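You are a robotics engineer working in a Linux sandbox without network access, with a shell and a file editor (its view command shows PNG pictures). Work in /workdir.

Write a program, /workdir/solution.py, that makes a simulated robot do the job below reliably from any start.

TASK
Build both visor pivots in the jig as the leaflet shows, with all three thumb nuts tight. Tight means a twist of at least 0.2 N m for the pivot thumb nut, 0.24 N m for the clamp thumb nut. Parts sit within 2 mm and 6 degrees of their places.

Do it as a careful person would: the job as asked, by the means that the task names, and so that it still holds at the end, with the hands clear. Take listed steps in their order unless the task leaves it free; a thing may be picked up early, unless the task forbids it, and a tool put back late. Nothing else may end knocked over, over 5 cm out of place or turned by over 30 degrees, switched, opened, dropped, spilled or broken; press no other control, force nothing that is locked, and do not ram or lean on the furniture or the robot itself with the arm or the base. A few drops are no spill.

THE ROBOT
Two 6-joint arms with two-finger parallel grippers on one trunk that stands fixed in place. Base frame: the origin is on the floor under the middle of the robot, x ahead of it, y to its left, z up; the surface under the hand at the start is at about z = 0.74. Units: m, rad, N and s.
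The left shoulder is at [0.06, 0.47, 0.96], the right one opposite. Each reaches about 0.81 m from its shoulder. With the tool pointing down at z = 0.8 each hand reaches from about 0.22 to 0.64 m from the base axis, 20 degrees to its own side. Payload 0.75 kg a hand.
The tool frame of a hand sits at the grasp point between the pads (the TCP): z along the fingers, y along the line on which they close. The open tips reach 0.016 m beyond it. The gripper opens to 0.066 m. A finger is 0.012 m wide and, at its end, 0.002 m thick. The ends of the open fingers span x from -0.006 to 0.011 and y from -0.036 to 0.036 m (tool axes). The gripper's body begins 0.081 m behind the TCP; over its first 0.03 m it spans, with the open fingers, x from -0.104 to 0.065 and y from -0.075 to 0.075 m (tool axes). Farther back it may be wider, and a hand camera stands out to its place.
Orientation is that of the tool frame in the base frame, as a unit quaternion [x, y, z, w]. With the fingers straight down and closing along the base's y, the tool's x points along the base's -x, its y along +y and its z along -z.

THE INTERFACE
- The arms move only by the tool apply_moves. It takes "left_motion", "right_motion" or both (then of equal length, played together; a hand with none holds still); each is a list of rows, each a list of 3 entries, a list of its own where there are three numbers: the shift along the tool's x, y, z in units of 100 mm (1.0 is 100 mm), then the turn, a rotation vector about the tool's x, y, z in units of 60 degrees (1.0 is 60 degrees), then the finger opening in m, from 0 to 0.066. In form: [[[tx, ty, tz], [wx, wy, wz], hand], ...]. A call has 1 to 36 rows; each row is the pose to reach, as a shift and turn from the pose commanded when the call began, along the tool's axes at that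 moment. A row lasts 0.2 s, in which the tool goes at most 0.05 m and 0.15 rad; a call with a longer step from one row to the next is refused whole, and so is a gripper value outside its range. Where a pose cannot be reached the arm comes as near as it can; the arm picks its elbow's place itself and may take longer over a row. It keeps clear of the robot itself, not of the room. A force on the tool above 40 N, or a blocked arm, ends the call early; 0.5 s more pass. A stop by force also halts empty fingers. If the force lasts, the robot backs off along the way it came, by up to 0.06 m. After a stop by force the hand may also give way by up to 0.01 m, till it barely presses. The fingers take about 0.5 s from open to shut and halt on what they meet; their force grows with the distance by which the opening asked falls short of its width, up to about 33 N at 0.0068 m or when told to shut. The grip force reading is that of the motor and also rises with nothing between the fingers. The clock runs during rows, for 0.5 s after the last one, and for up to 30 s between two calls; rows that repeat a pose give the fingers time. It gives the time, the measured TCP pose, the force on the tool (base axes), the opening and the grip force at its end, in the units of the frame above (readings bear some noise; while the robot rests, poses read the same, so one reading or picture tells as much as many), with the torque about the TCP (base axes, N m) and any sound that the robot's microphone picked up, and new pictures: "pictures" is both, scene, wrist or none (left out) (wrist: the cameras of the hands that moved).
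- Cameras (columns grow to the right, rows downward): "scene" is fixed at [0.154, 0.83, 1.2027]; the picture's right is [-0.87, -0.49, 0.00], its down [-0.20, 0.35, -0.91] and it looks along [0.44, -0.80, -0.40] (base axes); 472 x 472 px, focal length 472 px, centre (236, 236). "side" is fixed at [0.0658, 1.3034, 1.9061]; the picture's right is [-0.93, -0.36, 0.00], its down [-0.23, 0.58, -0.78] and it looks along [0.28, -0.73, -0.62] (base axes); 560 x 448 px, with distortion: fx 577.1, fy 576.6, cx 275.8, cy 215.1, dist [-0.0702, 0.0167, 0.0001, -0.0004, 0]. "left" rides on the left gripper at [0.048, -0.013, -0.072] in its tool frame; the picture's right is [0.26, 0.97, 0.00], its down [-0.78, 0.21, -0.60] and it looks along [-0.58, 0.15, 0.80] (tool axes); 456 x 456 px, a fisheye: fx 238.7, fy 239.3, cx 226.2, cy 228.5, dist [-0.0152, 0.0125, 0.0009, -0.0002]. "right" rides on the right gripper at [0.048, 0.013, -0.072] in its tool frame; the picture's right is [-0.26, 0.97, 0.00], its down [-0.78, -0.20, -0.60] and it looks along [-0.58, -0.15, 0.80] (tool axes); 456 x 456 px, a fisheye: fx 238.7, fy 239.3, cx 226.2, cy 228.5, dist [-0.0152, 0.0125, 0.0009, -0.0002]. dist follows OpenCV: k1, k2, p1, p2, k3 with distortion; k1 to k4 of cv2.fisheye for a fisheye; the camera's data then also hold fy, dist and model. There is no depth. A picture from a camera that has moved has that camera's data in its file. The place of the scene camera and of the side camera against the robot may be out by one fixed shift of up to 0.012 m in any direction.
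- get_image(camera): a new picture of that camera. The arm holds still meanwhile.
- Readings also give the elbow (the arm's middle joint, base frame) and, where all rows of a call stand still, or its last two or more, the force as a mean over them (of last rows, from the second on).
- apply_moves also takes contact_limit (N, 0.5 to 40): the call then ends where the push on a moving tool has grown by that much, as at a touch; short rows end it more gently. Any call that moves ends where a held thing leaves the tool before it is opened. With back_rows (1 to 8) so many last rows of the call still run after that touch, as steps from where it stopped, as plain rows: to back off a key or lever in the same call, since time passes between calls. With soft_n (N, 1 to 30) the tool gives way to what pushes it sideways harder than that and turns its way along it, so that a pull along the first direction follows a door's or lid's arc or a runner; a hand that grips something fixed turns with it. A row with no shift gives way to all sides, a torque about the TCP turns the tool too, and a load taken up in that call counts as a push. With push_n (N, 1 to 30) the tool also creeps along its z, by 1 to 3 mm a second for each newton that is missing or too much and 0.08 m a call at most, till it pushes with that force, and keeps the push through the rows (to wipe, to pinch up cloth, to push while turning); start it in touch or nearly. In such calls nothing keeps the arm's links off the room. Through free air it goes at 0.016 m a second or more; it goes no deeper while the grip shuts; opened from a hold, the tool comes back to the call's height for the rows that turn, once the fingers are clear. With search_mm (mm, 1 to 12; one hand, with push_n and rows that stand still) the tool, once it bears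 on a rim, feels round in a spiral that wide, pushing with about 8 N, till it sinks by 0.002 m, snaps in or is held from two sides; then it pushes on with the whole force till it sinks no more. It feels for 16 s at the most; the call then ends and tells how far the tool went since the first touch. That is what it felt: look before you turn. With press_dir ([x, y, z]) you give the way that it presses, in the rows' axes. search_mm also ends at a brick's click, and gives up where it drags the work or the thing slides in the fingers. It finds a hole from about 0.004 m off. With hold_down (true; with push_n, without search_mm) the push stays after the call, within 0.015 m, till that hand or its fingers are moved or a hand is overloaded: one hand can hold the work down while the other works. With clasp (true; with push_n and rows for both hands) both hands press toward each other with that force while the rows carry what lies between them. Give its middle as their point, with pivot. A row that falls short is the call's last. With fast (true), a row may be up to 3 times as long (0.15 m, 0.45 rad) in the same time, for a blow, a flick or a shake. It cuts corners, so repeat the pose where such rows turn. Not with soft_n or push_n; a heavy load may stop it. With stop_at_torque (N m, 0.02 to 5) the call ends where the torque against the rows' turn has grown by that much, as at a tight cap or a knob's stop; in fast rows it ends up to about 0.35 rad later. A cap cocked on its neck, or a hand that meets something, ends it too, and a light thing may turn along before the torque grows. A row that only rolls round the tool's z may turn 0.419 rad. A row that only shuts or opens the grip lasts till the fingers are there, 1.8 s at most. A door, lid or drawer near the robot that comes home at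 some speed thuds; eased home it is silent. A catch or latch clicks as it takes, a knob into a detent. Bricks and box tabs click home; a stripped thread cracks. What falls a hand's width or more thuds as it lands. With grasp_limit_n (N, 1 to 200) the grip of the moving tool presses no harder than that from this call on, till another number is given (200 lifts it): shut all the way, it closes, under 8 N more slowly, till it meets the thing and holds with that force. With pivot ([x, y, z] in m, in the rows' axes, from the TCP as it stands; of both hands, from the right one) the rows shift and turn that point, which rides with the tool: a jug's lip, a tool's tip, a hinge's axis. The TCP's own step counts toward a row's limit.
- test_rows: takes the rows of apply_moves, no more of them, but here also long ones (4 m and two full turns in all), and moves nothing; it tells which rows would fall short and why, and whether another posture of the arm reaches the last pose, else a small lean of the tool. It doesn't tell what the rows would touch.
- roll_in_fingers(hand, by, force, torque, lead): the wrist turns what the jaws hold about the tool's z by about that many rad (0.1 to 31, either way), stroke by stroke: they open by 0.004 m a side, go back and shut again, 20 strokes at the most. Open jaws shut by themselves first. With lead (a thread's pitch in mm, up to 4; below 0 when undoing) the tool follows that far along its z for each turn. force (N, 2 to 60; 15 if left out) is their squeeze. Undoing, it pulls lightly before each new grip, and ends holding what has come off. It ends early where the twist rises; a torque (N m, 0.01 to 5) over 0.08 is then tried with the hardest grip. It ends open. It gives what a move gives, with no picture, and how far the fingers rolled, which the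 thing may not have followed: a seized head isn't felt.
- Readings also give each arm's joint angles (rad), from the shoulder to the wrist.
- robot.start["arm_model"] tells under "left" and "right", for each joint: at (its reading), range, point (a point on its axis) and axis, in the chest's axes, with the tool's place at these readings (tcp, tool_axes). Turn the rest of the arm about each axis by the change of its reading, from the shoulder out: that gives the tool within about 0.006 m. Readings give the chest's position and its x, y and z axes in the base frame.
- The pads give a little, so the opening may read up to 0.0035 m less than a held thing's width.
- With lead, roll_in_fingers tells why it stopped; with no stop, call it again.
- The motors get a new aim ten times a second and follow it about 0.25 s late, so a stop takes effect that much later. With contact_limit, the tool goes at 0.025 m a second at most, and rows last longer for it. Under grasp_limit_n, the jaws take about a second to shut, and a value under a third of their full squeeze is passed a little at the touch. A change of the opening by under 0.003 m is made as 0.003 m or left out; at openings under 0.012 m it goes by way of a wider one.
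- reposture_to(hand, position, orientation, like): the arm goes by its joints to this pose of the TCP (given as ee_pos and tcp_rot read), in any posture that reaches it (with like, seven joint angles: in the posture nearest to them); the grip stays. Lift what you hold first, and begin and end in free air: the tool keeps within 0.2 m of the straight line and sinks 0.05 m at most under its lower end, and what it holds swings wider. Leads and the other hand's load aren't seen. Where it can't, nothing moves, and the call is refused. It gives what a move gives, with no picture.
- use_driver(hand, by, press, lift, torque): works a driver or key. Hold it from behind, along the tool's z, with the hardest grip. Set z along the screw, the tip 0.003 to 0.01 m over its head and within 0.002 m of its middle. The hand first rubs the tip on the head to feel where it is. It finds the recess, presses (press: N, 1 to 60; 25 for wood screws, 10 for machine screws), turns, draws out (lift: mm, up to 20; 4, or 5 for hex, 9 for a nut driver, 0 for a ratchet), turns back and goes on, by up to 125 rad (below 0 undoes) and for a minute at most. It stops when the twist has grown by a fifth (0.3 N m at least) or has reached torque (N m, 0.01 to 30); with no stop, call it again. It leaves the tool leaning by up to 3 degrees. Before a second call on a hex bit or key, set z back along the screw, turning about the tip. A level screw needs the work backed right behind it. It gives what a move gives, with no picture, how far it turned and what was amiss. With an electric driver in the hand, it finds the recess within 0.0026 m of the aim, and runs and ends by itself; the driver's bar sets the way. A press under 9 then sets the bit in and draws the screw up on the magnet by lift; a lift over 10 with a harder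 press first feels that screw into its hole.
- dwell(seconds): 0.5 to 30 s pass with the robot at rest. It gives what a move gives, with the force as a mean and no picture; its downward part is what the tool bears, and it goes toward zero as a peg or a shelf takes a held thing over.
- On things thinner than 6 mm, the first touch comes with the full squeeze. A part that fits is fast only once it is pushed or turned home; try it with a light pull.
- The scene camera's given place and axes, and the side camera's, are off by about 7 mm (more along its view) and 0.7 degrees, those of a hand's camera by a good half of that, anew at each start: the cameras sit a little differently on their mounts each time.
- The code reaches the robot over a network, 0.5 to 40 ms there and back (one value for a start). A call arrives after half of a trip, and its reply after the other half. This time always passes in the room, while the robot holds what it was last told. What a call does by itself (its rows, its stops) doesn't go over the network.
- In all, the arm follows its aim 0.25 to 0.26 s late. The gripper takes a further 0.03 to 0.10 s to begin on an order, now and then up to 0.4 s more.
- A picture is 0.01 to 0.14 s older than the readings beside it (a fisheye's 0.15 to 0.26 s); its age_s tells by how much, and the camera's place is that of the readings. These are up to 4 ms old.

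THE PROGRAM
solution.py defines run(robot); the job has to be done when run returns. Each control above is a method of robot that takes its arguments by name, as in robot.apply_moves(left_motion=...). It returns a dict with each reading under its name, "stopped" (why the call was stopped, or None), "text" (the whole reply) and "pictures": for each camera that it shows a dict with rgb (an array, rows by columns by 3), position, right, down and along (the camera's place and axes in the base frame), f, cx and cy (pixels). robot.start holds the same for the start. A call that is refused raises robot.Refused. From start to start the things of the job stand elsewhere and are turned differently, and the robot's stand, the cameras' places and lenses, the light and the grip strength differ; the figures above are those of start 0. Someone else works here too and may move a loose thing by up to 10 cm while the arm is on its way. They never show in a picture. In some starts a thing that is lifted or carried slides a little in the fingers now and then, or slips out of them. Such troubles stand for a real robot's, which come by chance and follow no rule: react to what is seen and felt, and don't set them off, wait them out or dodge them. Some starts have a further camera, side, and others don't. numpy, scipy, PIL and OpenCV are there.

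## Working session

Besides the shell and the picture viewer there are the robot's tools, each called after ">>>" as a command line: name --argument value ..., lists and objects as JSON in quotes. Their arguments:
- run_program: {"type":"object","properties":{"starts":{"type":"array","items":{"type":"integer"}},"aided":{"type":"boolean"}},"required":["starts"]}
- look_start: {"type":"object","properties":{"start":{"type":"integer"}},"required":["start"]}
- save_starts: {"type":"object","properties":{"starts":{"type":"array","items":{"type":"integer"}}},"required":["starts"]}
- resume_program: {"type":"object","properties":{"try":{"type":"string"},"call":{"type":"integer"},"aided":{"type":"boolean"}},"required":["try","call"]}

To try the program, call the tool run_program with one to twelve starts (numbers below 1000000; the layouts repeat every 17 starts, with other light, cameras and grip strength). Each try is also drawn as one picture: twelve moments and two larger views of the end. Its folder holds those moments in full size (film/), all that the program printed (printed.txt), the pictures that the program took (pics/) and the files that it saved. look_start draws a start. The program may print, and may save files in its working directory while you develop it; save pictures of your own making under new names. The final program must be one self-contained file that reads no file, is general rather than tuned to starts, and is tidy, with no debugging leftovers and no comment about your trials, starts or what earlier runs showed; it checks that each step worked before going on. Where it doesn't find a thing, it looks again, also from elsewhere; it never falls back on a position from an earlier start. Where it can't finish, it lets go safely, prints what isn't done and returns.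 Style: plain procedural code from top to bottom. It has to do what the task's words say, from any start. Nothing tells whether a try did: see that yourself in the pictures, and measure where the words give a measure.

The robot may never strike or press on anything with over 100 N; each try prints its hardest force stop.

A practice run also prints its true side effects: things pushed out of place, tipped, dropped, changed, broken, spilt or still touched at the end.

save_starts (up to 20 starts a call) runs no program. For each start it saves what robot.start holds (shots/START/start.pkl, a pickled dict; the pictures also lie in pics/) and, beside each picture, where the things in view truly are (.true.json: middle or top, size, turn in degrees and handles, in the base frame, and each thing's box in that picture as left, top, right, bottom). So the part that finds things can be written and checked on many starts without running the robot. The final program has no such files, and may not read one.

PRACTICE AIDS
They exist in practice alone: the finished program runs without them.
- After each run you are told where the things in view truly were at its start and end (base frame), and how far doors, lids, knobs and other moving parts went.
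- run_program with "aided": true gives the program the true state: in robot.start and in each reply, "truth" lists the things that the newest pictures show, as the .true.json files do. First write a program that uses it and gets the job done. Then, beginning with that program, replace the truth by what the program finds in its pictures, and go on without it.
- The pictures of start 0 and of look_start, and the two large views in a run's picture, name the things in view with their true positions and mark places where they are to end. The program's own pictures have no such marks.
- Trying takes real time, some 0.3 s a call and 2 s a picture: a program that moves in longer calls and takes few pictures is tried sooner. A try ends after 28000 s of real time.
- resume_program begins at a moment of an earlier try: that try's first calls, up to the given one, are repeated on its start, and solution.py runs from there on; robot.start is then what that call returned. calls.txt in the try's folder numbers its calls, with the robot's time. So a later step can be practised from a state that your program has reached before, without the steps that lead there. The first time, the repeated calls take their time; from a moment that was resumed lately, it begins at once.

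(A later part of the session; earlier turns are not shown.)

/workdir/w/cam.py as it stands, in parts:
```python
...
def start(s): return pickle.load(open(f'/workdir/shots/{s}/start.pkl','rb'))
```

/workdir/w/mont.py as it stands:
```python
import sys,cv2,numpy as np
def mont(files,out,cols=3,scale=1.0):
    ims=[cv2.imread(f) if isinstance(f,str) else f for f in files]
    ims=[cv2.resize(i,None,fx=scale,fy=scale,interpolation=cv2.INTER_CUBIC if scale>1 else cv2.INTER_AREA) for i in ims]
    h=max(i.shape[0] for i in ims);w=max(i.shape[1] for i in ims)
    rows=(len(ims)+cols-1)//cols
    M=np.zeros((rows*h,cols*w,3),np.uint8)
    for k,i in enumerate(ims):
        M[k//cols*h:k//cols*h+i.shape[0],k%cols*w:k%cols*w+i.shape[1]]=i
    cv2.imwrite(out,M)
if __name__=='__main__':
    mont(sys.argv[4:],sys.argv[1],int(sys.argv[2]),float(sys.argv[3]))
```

```bash
cd /workdir; cat > w/base.py <<'E'
import numpy as np, cv2, pickle, time
from scipy.spatial.transform import Rotation as Rot
DOWN=np.array([[-1.,0,0],[0,1,0],[0,0,-1]])
def Rz(a): return Rot.from_rotvec([0,0,a]).as_matrix()
def Ry(a): return Rot.from_rotvec([0,a,0]).as_matrix()
def Rx(a): return Rot.from_rotvec([a,0,0]).as_matrix()
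S={}
LOG=[]
def init(robot):
    S['robot']=robot; S['last']=robot.start
    for h in ('left','right'):
        S[h]={'p':np.array(robot.start[h+'_ee_pos']),'R':Rot.from_quat(robot.start[h+'_tcp_rot']).as_matrix(),'o':0.066}
def meas(h,r=None):
    r=r or S['last']
    return np.array(r[h+'_ee_pos']),Rot.from_quat(r[h+'_tcp_rot']).as_matrix()
def rows(h,p,R,o,step=0.045,rs=0.14,hold=0):
    c=S[h]; dp=c['R'].T@(np.array(p)-c['p']); w=Rot.from_matrix(c['R'].T@R).as_rotvec()
    n=max(1,int(np.ceil(np.linalg.norm(dp)/step)),int(np.ceil(np.linalg.norm(w)/rs)))
    out=[[list(dp*k/n*10),list(w*k/n/(np.pi/3)),o] for k in range(1,n+1)]
    return out+[out[-1]]*hold
def go(h,p=None,R=None,o=None,step=0.045,rs=0.14,hold=0,tag='',**kw):
    c=S[h]
    p=c['p'] if p is None else np.array(p,float); R=c['R'] if R is None else R; o=c['o'] if o is None else o
    r=S['robot'].apply_moves(**{h+'_motion':rows(h,p,R,o,step,rs,hold)},**kw)
    c.update(p=p,R=R,o=o); S['last']=r
    mp,mR=meas(h)
    print(tag,h,'t',r['time'],'cmd',p.round(4),'err mm',((mp-p)*1e3).round(1),'deg',np.degrees(Rot.from_matrix(mR@R.T).as_rotvec()).round(2),'F',r[h+'_ft_force'],'T',r[h+'_torque'],'o',r[h+'_opening'],r[h+'_grip_force'],r['stopped'])
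    LOG.append(dict(tag=tag,h=h,p=p,R=R,r=r))
    return r
def save(name='log.pkl'):
    pickle.dump(LOG,open(name,'wb'))
E
cat w/base.py > solution.py; cat >> solution.py <<'E'
def run(robot):
    init(robot)
    n=np.array([-0.89,0.095,0.44]); u=np.array([-0.107,-0.994,0.]); v=np.cross(n,u)
    c=np.array([0.765,0.25,0.87])
    R=Rz(-0.1)@Ry(-np.radians(50))@DOWN
    go('left',[0.5,0.25,1.0],R)
    for b in (0.075,0.01,-0.05):
        for a in (-0.15,-0.05,0.05,0.14):
            r=go('left',c+u*a+v*b+n*0.06+np.array([0,0,0.015]),R,hold=2,pictures='wrist',tag='leaf')
    print(r['text'])
    go('left',[0.5,0.25,1.0],R)
    go('left',[0.4,0.25,0.9],DOWN,pictures='wrist')
    for p in ([0.421,0.226,0.83],[0.44,0.226,0.81],[0.55,0.18,0.80],[0.6,0.2,0.79],[0.58,0.3,0.79],[0.59,0.415,0.80],[0.475,0.405,0.79],[0.353,0.33,0.79],[0.45,0.03,0.86],[0.52,0.0,0.82]):
        go('left',p,DOWN,hold=2,pictures='wrist',tag='part')
    go('left',[0.4,0.25,0.95],DOWN)
    for p in ([0.415,-0.255,0.83],[0.43,-0.255,0.81],[0.508,-0.212,0.79],[0.6,-0.22,0.79],[0.62,-0.327,0.79],[0.453,-0.396,0.79],[0.342,-0.415,0.79]):
        go('right',p,DOWN,hold=2,pictures='wrist',tag='part')
    go('right',[0.4,-0.25,0.95],DOWN)
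    save()
E
```

```text
(no output)
```

>>> run_program --starts '[0]' --aided true

```text
start 0: the program ran to its end; ended at 55 s after 34 calls; force stops 0; side effects: none; picture: runs/002_start0/film.png
truly, at the start (base frame, m): pivot jig middle [0.505, -0.012, 0.761], turned -24.0 degrees; back plate middle [0.421, 0.226, 0.766], turned 151.0 degrees; ratchet wheel middle [0.538, 0.171, 0.749], turned 94.0 degrees; pawl middle [0.606, 0.204, 0.752], turned -171.0 degrees; buffer middle [0.353, 0.33, 0.744], turned -162.0 degrees; release catch middle [0.475, 0.405, 0.756], turned -106.0 degrees; pivot cover middle [0.591, 0.415, 0.752], turned 154.0 degrees; back plate middle [0.415, -0.255, 0.766], turned -88.0 degrees; ratchet wheel middle [0.508, -0.212, 0.752], turned 160.0 degrees; pawl middle [0.623, -0.327, 0.75], turned -1.0 degrees; buffer middle [0.428, -0.169, 0.744], turned 65.0 degrees; release catch middle [0.342, -0.415, 0.748], turned 85.0 degrees; pivot cover middle [0.601, -0.22, 0.752], turned -154.0 degrees; pivot thumb nut middle [0.574, 0.302, 0.753], turned 87.0 degrees; pivot thumb nut middle [0.541, -0.316, 0.753], turned 155.0 degrees; clamp thumb nut middle [0.453, -0.396, 0.756], turned -89.0 degrees
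truly, at the end (base frame, m): pivot jig middle [0.505, -0.012, 0.761], turned -24.0 degrees; back plate middle [0.421, 0.226, 0.766], turned 151.0 degrees; ratchet wheel middle [0.538, 0.171, 0.749], turned 94.0 degrees; pawl middle [0.606, 0.204, 0.752], turned -171.0 degrees; buffer middle [0.353, 0.33, 0.744], turned -162.0 degrees; release catch middle [0.475, 0.406, 0.756], turned -105.0 degrees; pivot cover middle [0.595, 0.45, 0.746], turned 164.0 degrees; back plate middle [0.415, -0.255, 0.766], turned -88.0 degrees; ratchet wheel middle [0.508, -0.212, 0.752], turned 160.0 degrees; pawl middle [0.631, -0.331, 0.749], turned 25.0 degrees; buffer middle [0.428, -0.169, 0.744], turned 65.0 degrees; release catch middle [0.342, -0.415, 0.748], turned 85.0 degrees; pivot cover middle [0.582, -0.316, 0.752], turned -153.0 degrees; pivot thumb nut middle [0.557, 0.333, 0.753], turned 130.0 degrees; pivot thumb nut middle [0.495, -0.332, 0.753], turned 156.0 degrees; clamp thumb nut middle [0.453, -0.396, 0.756], turned -89.0 degrees
err mm [ 5.3 74.7  1.6] deg [-0.8  -0.23  0.  ] F [-12.0, 5.5, 0.8] T [-0.06, -0.24, 0.04] o 0.0661 0.1 None
part left t 30.6 cmd [0.6  0.2  0.79] err mm [ 6.1 74.7  1.4] deg [-0.8  -0.11  0.11] F [-16.6, 5.0, 0.7] T [-0.04, -0.23, 0.02] o 0.0661 0.1 None
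part left t 32.1 cmd [0.58 0.3  0.79] err mm [  1.   74.4 -20.5] deg [-0.46  2.06  0.  ] F [14.9, -3.3, -3.2] T [0.12, 0.23, -0.01] o 0.0661 0.1 None
part left t 33.6 cmd [0.59  0.415 0.8  ] err mm [ -1.1  74.2 -23.2] deg [-1.15  2.06  0.  ] F [-2.1, -1.4, -3.9] T [0.11, -0.25, -0.02] o 0.0661 0.1 None
part left t 35.2 cmd [0.475 0.405 0.79 ] err mm [  3.6  76.2 -14.8] deg [-1.15  1.49 -0.11] F [9.4, 1.7, -3.5] T [0.01, 0.24, -0.08] o 0.0661 0.0 None
part left t 36.9 cmd [0.353 0.33  0.79 ] err mm [ 6.2 76.8 -6.8] deg [-0.8   1.03  0.  ] F [7.6, -0.2, -4.3] T [0.09, 0.24, -0.04] o 0.0661 0.1 None
part left t 39.4 cmd [0.45 0.03 0.86] err mm [ 7.3 78.2  4.4] deg [-0.8  -0.23  0.  ] F [-9.3, 9.5, 0.4] T [-0.2, -0.16, 0.03] o 0.0661 0.0 None
part left t 40.5 cmd [0.52 0.   0.82] err mm [-1.2 79.4  7.8] deg [-0.57 -0.11  0.  ] F [-7.3, 5.5, 1.8] T [-0.11, -0.11, 0.01] o 0.0661 0.1 None
 left t 42.6 cmd [0.4  0.25 0.95] err mm [ 2.1 78.8 -5.4] deg [-0.46  0.46  0.  ] F [7.5, -3.3, -1.3] T [-0.03, -0.26, -0.02] o 0.0661 0.1 None
part right t 44.3 cmd [ 0.415 -0.255  0.83 ] err mm [2.6 2.8 6.7] deg [ 0.46 -0.46  0.  ] F [0.6, 0.3, 2.0] T [-0.1, 0.21, -0.05] o 0.0661 0.1 None
part right t 45.5 cmd [ 0.43  -0.255  0.81 ] err mm [-2.2  0.7  3.6] deg [ 0.    0.11 -0.11] F [-6.3, -3.1, 1.9] T [-0.1, 0.25, -0.04] o 0.0661 0.1 None
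part right t 47.0 cmd [ 0.508 -0.212  0.79 ] err mm [-0.1  2.1  2.5] deg [ 0.23 -0.23  0.  ] F [-9.5, -5.4, 1.6] T [0.15, -0.18, -0.04] o 0.0661 0.0 None
part right t 48.5 cmd [ 0.6  -0.22  0.79] err mm [2.9 3.2 6.5] deg [ 0.34 -0.69  0.  ] F [-1.9, 0.2, 2.0] T [0.07, -0.19, -0.05] o 0.0661 0.0 None
part right t 50.0 cmd [ 0.62  -0.327  0.79 ] err mm [ -5.    3.  -16.9] deg [-0.11  1.72 -0.11] F [18.5, 5.1, -2.1] T [-0.04, 0.18, 0.01] o 0.0661 0.1 None
part right t 52.0 cmd [ 0.453 -0.396  0.79 ] err mm [-3.6  1.9 -8.7] deg [0.11 1.38 0.  ] F [8.6, 2.8, -4.0] T [-0.08, 0.24, 0.0] o 0.0661 0.1 None
part right t 53.5 cmd [ 0.342 -0.415  0.79 ] err mm [ 0.3 -0.1 -3.8] deg [ 0.23  0.8  -0.11] F [6.9, 0.3, -4.7] T [-0.04, 0.17, 0.04] o 0.0661 0.1 None
 right t 55.2 cmd [ 0.4  -0.25  0.95] err mm [-0.9 -2.   1.3] deg [ 0.23 -0.34  0.  ] F [-7.5, -4.0, -1.5] T [0.13, -0.09, 0.03] o 0.0661 0.0 None
```

```bash
cd /workdir; ls runs/002_start0 runs/002_start0/pics | head -50; head -30 runs/002_start0/printed.txt | cut -c1-260; cat runs/002_start0/calls.txt | head -8 | cut -c1-300
```

```text
runs/002_start0:
calls.txt
film
film.png
log.pkl
pics
printed.txt
solution.py

runs/002_start0/pics:
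000_left.json
000_left.png
000_right.json
000_right.png
000_scene.json
000_scene.png
000_side.json
000_side.png
002_left.json
002_left.png
003_left.json
003_left.png
005_left.json
005_left.png
006_left.json
006_left.png
007_left.json
007_left.png
008_left.json
008_left.png
010_left.json
010_left.png
011_left.json
011_left.png
012_left.json
012_left.png
014_left.json
014_left.png
015_left.json
015_left.png
016_left.json
016_left.png
019_left.json
019_left.png
020_left.json
020_left.png
021_left.json
021_left.png
022_left.json
022_left.png
 left t 2.0 cmd [0.5  0.25 1.  ] err mm [ 0.3 -2.3 -5.6] deg [-0.35  1.04  0.36] F [5.6, -4.8, 0.3] T [0.12, 0.12, 0.17] o 0.0661 0.1 None
leaf left t 4.4 cmd [0.7605 0.4013 0.9785] err mm [-2.6 -1.1 -3.3] deg [-0.85  0.56  0.01] F [-16.2, 0.6, -1.7] T [0.04, -0.25, 0.02] o 0.0661 0.1 None
leaf left t 5.9 cmd [0.7498 0.3019 0.9785] err mm [-1.4  1.5 -0.3] deg [-0.75  0.45  0.06] F [-15.6, 5.5, -2.2] T [-0.11, -0.18, -0.05] o 0.0661 0.0 None
leaf left t 7.4 cmd [0.7391 0.2025 0.9785] err mm [0.4 0.1 0.3] deg [-0.64  0.55  0.11] F [-8.9, 5.3, -0.7] T [-0.15, -0.09, -0.07] o 0.0661 0.0 None
leaf left t 8.2 cmd [0.7294 0.113  0.9785] err mm [ 8.1 79.4 -0. ] deg [-0.69  0.44  0.21] F [-2.4, 3.5, 1.1] T [-0.13, -0.19, -0.07] o 0.0661 0.0 None
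leaf left t 10.7 cmd [0.732  0.4043 0.9203] err mm [  5.8  76.7 -21.7] deg [-1.15  1.81 -0.29] F [10.0, 0.5, -1.0] T [0.01, 0.19, -0.08] o 0.0661 0.1 None
leaf left t 12.2 cmd [0.7213 0.3049 0.9203] err mm [  4.7  78.8 -27.3] deg [-0.7   2.55 -0.1 ] F [14.1, -2.2, -2.5] T [-0.03, 0.21, 0.01] o 0.0661 0.1 None
leaf left t 13.7 cmd [0.7106 0.2055 0.9203] err mm [ 5.  78.2 -0.6] deg [-0.81  0.3  -0.1 ] F [-11.0, 4.2, 0.4] T [-0.14, -0.24, -0.08] o 0.0661 0.0 None
leaf left t 15.0 cmd [0.701  0.1161 0.9203] err mm [ 4.9 78.4  0.2] deg [-0.71  0.4  -0.31] F [-12.2, 8.1, 0.1] T [-0.16, -0.12, -0.13] o 0.0661 0.1 None
leaf left t 17.3 cmd [0.7058 0.4072 0.8667] err mm [  6.5  73.9 -12. ] deg [-1.09  0.93 -0.24] F [0.7, -1.3, -0.4] T [0.11, -0.19, 0.1] o 0.0661 0.1 None
leaf left t 18.9 cmd [0.6951 0.3078 0.8667] err mm [  4.3  77.2 -23. ] deg [-0.61  2.19 -0.05] F [7.6, -1.0, -3.9] T [0.03, 0.09, 0.06] o 0.0661 0.1 None
leaf left t 20.4 cmd [0.6844 0.2084 0.8667] err mm [ 5.1 78.1 -0.7] deg [-0.81  0.4  -0.1 ] F [-8.2, 4.1, 2.2] T [-0.15, -0.14, -0.11] o 0.0661 0.2 None
leaf left t 21.7 cmd [0.6748 0.1189 0.8667] err mm [ 5.6 77.9  1.7] deg [-0.66  0.29 -0.15] F [-9.8, 7.1, 2.2] T [-0.16, -0.07, -0.12] o 0.0661 0.0 None
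time: 21.7
left_ee_pos: [0.6804, 0.1968, 0.8684]
left_tcp_rot: [0.044, 0.906, -0.027, 0.42]
left_ft_force: [-9.8, 7.1, 2.2]
left_mean force: [-9.17, 5.26, 2.94]
left_torque: [-0.16, -0.07, -0.12]
left_opening: 0.0661
left_grip_force: 0.0
left_joint angles: [0.501, 0.824, 0.0, 1.169, -0.768, 0.429, 0.993]
left_elbow: [0.2889, 0.3451, 1.1201]
right_ee_pos: [0.3529, -0.2241, 0.9905]
right_tcp_rot: [-0.002, 1.0, -0.005, -0.004]
right_ft_force: [0.0, -0.1, -0.5]
right_mean force: [-0.27, -0.3, -0.22]
right_torque: [0.02, 0.01, -0.04]
right_opening: 0.0661
right_grip_force: 0.1
1 2.0 s apply_moves
2 4.4 s apply_moves
3 5.9 s apply_moves
4 7.4 s apply_moves
5 8.2 s apply_moves
6 10.7 s apply_moves
7 12.2 s apply_moves
8 13.7 s apply_moves
```

View /workdir/runs/002_start0/film.png

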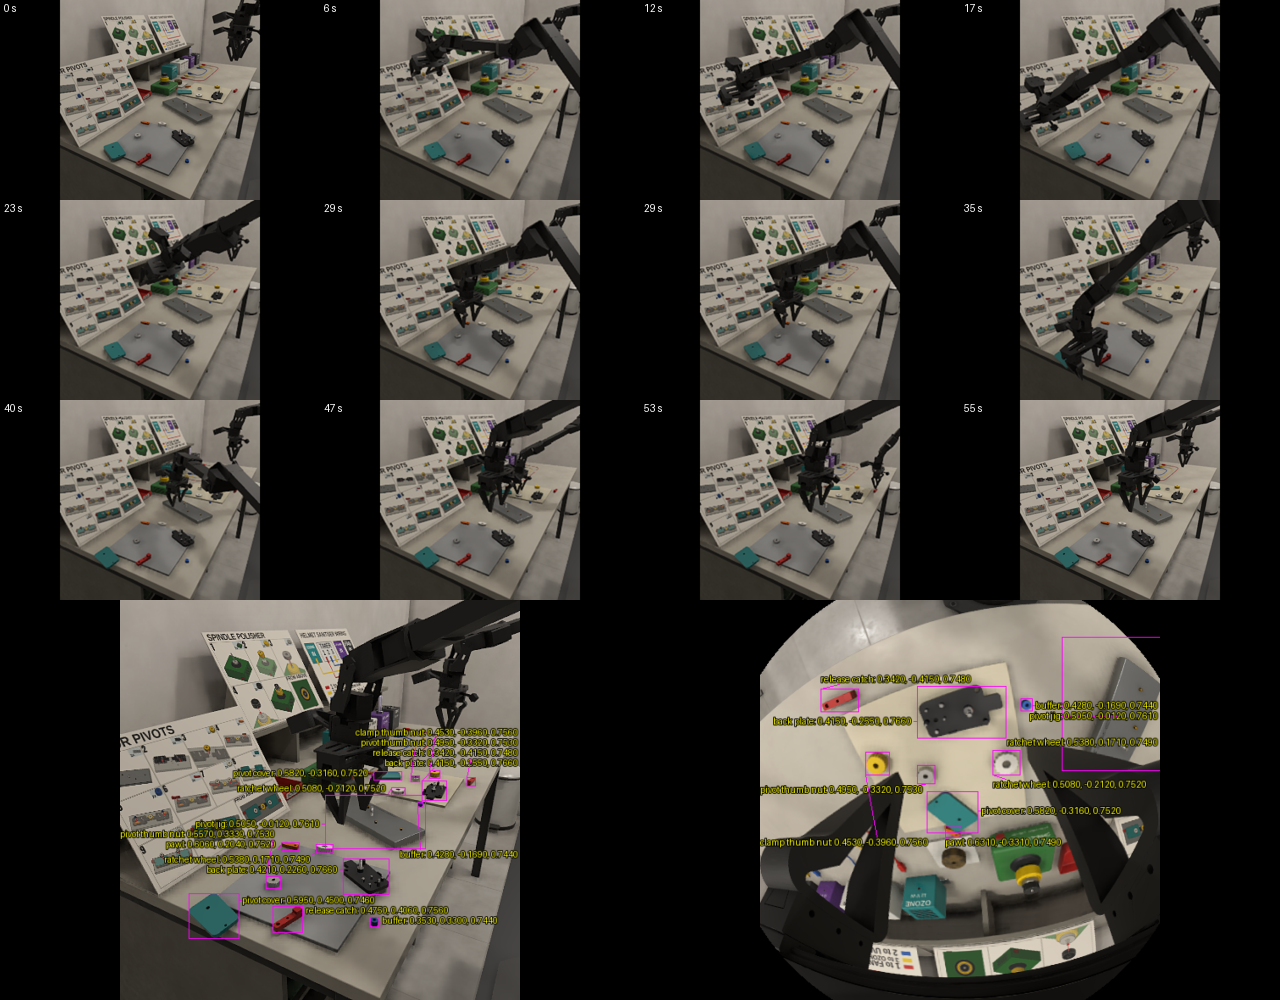

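```bash
cd /workdir; cat > w/leaf.py <<'E'
import sys;sys.path.insert(0,'w')
from cam import *
from mont import mont
L=pickle.load(open('runs/002_start0/log.pkl','rb'))
print(L[4]['r']['text'][:400])
ims=[]
for e in L:
    if e['tag']=='leaf':
        ims.append(e['r']['pictures']['left']['rgb'][::-1,::-1,::-1].copy())
mont(ims,'w/a.png',4,1)
E
python3 w/leaf.py
```

```text
time: 8.2
left_ee_pos: [0.7375, 0.1924, 0.9785]
left_tcp_rot: [0.041, 0.907, -0.026, 0.419]
left_ft_force: [-2.4, 3.5, 1.1]
left_torque: [-0.13, -0.19, -0.07]
left_opening: 0.0661
left_grip_force: 0.0
left_joint angles: [0.461, 1.112, 0.0, 0.23, -0.319, 0.991, 0.429]
left_elbow: [0.325, 0.3391, 1.04]
left hand out of reach, approached as far as the arm can: row 1 (row 1: the arm is stretched; shor
```

View /workdir/w/a.png

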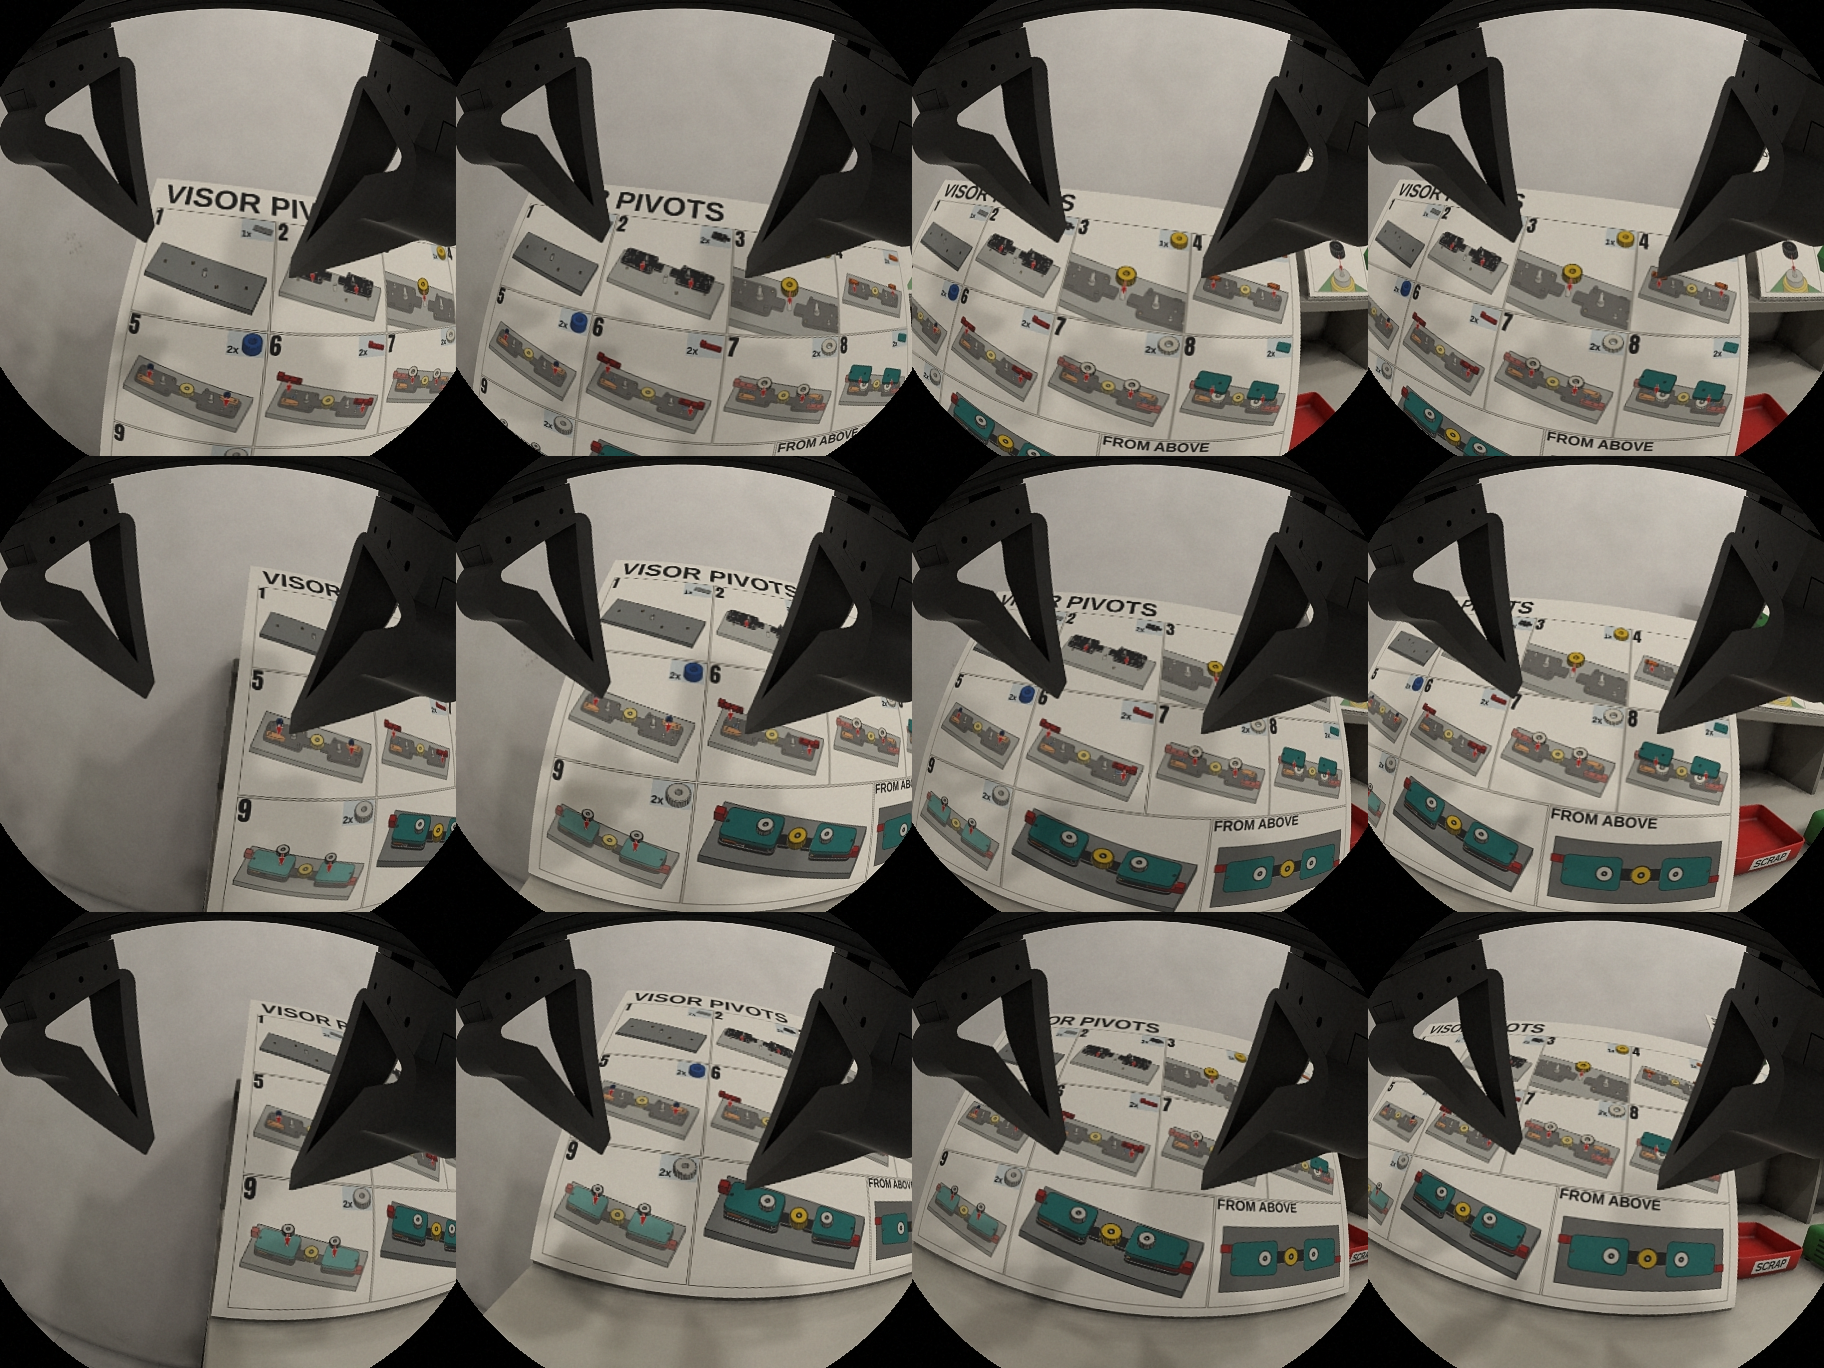

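```bash
cd /workdir; cat > w/leaf.py <<'E'
import sys;sys.path.insert(0,'w')
from cam import *
from mont import mont
L=pickle.load(open('runs/002_start0/log.pkl','rb'))
print(L[4]['r']['text'][200:900])
ims=[]
for e in L:
    if e['tag']=='part':
        ims.append(e['r']['pictures'][e['h']]['rgb'][:300,:,::-1].copy())
mont(ims,'w/a.png',4,1)
E
python3 w/leaf.py
```

```text
left_joint angles: [0.461, 1.112, 0.0, 0.23, -0.319, 0.991, 0.429]
left_elbow: [0.325, 0.3391, 1.04]
left hand out of reach, approached as far as the arm can: row 1 (row 1: the arm is stretched; short by 0.034 m and 0.0 rad)
right_ee_pos: [0.3531, -0.2242, 0.9905]
right_tcp_rot: [-0.002, 1.0, -0.005, -0.004]
right_ft_force: [-0.8, -0.2, -0.2]
right_torque: [0.09, -0.04, 0.0]
right_opening: 0.0661
right_grip_force: 0.1
right_joint angles: [0.7, 0.106, 0.0, 1.67, -0.003, 1.375, 0.696]
right_elbow: [0.1302, -0.411, 1.252]
left joints allow a turn about the tool's z of: [3.491, -2.618]
chest position: [0.0, 0.0, 0.9599]
chest axes: [[1.0, 0.0, 0.0], [0.0, 1.0, 0.0], [0.0, 0.0, 1.0]]
```

View /workdir/w/a.png

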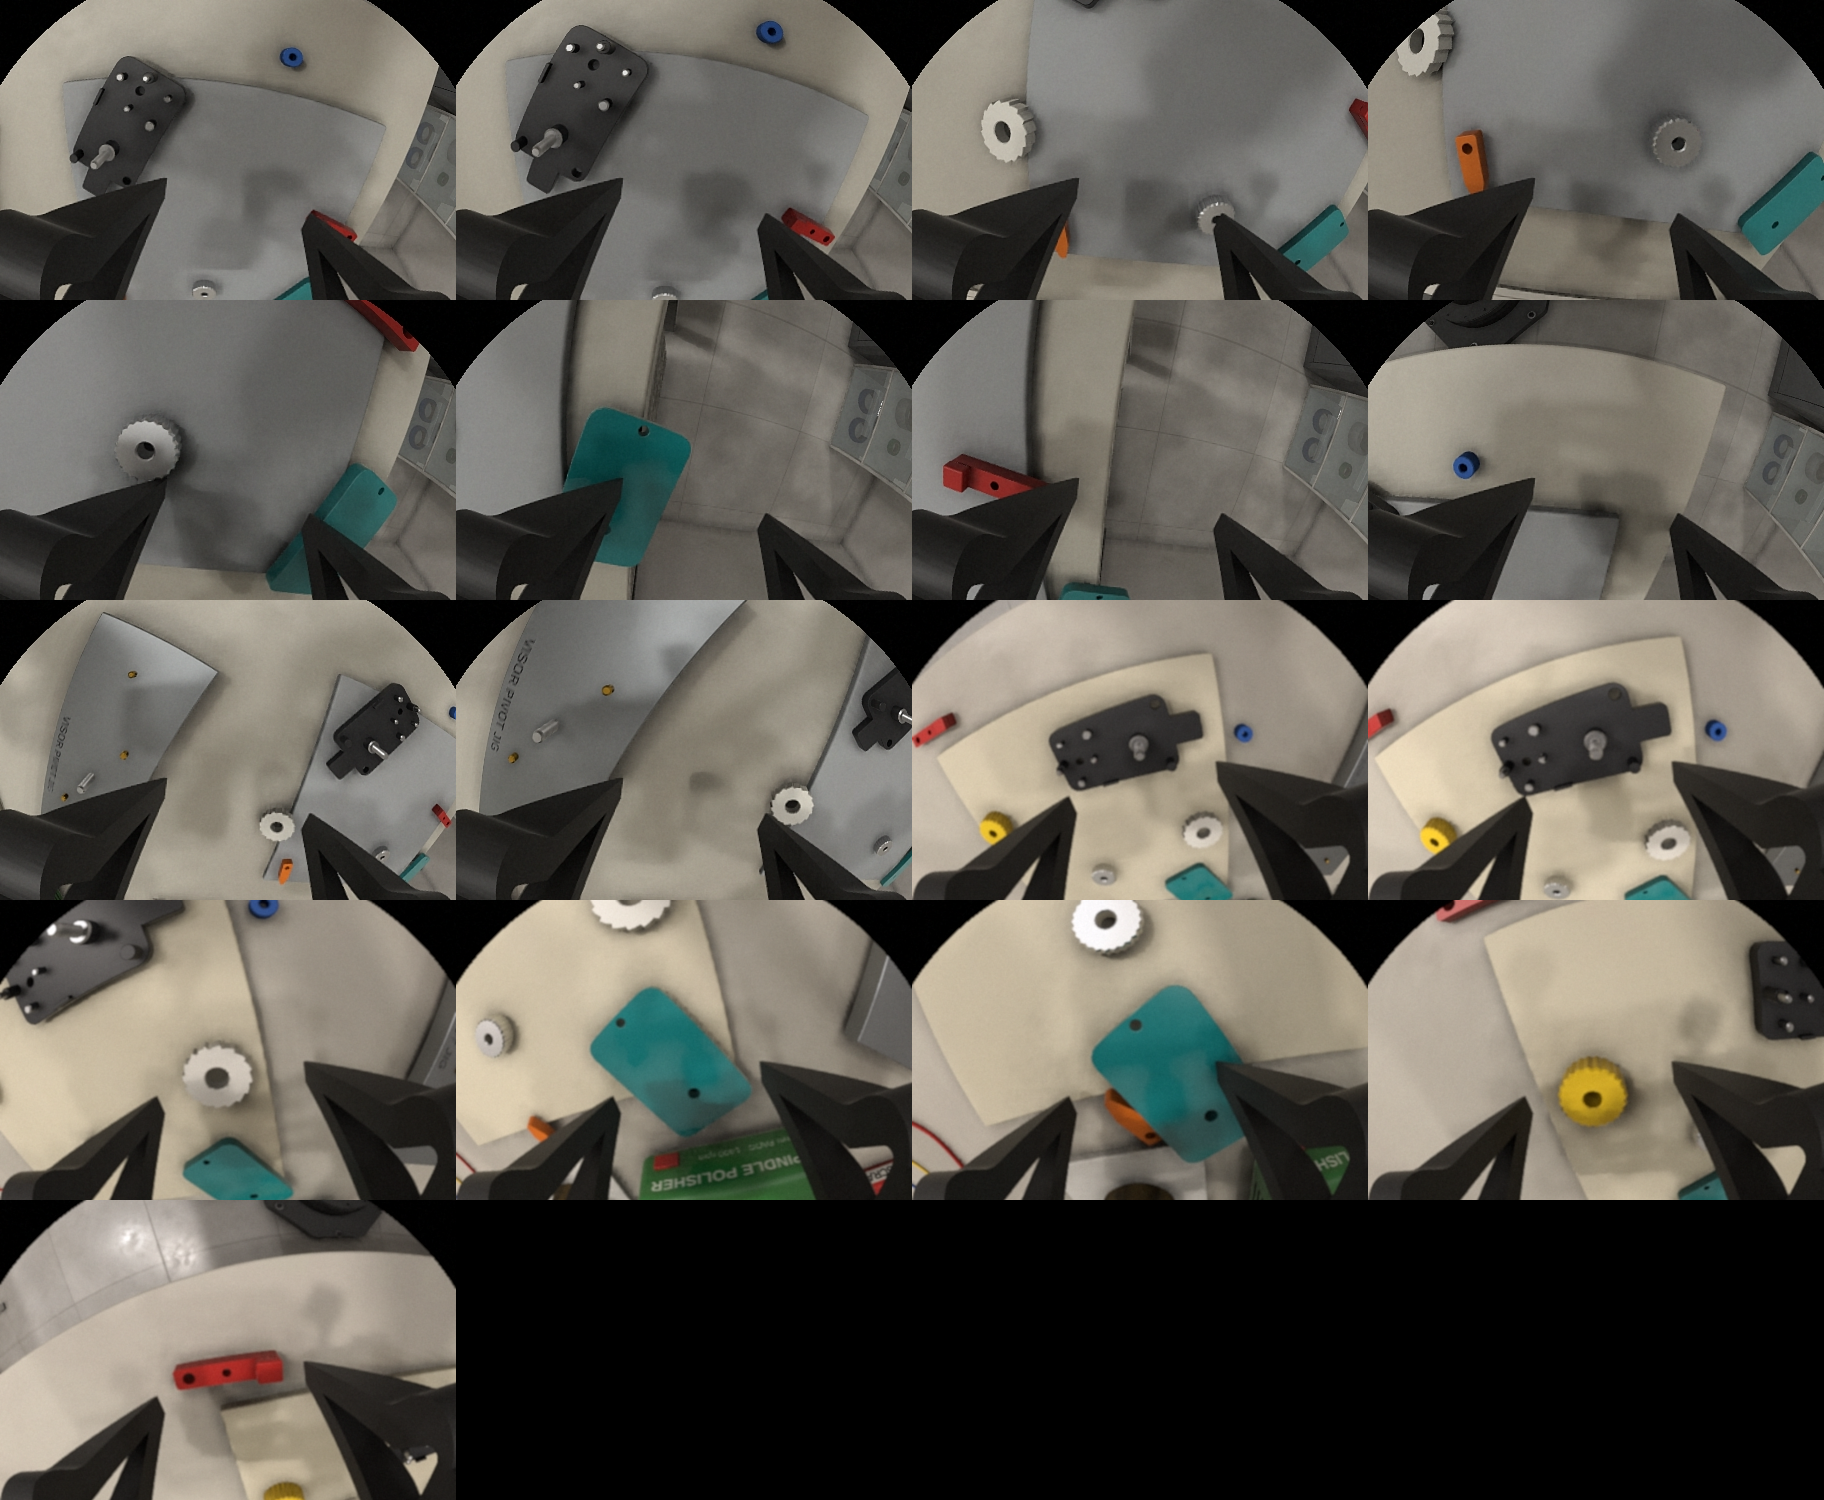

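```bash
cd /workdir; cat > w/kin.py <<'E'
import numpy as np
from scipy.spatial.transform import Rotation as Rot
JJ=[0,1,3,4,5,6]
class Arm:
    def __init__(s,start,h):
        m=start['arm_model'][h]
        s.at=np.array(m['at'])[JJ]; s.pt=np.array(m['point'])[JJ]+np.array([0,0,0.96]); s.ax=np.array(m['axis'])[JJ]
        s.ax/=np.linalg.norm(s.ax,axis=1)[:,None]
        s.tcp=np.array(m['tcp'])+np.array([0,0,0.96]); s.R=Rot.from_matrix(np.array(m['tool_axes']).T).as_matrix()
    def fk(s,q,jac=False):
        R=np.eye(3);t=np.zeros(3);A=[];P=[]
        for i in range(6):
            A.append(R@s.ax[i]);P.append(R@s.pt[i]+t)
            Ri=Rot.from_rotvec(s.ax[i]*(q[i]-s.at[i])).as_matrix()
            t=t+R@(s.pt[i]-Ri@s.pt[i]);R=R@Ri
        p=R@s.tcp+t;Rt=R@s.R
        if not jac: return p,Rt
        A=np.array(A);P=np.array(P)
        return p,Rt,np.r_[np.cross(A,p-P).T,A.T]
    def ik(s,p,R,q):
        q=np.array(q,float)
        for _ in range(30):
            a,B,J=s.fk(q,True)
            e=np.r_[p-a,Rot.from_matrix(R@B.T).as_rotvec()]
            d=np.linalg.solve(J.T@J+1e-8*np.eye(6),J.T@e); q=q+d*min(1,0.3/max(abs(d).max(),1e-9))
            if abs(d).max()<1e-7:break
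        return q
E
cat w/base.py w/kin.py > solution.py; cat >> solution.py <<'E'
def run(robot):
    init(robot)
    for h,p0 in (('left',[0.47,0.15,0.92]),('right',[0.45,-0.15,0.92])):
        A=Arm(robot.start,h)
        go(h,p0,DOWN,hold=2,tag='a')
        q0=A.ik(np.array(p0),DOWN,A.at)
        for j in range(6):
            seq=list(np.arange(1,9)*0.005)+list(np.arange(7,-9,-1)*0.005)+list(np.arange(-7,1)*0.005)
            if h=='right': seq=seq[1::2]
            for d in seq:
                q=q0.copy();q[j]+=d
                go(h,*A.fk(q),tag='j%d'%j); LOG[-1]['q']=q
        for k in range(3):
            S['last']=robot.dwell(seconds=2); print(meas(h)[0])
        go(h,[0.35,0.3*(1 if h=='left' else -1),0.95],DOWN)
    LOG.append(dict(start=robot.start,tag='start'))
    save()
E
```

```text
(no output)
```

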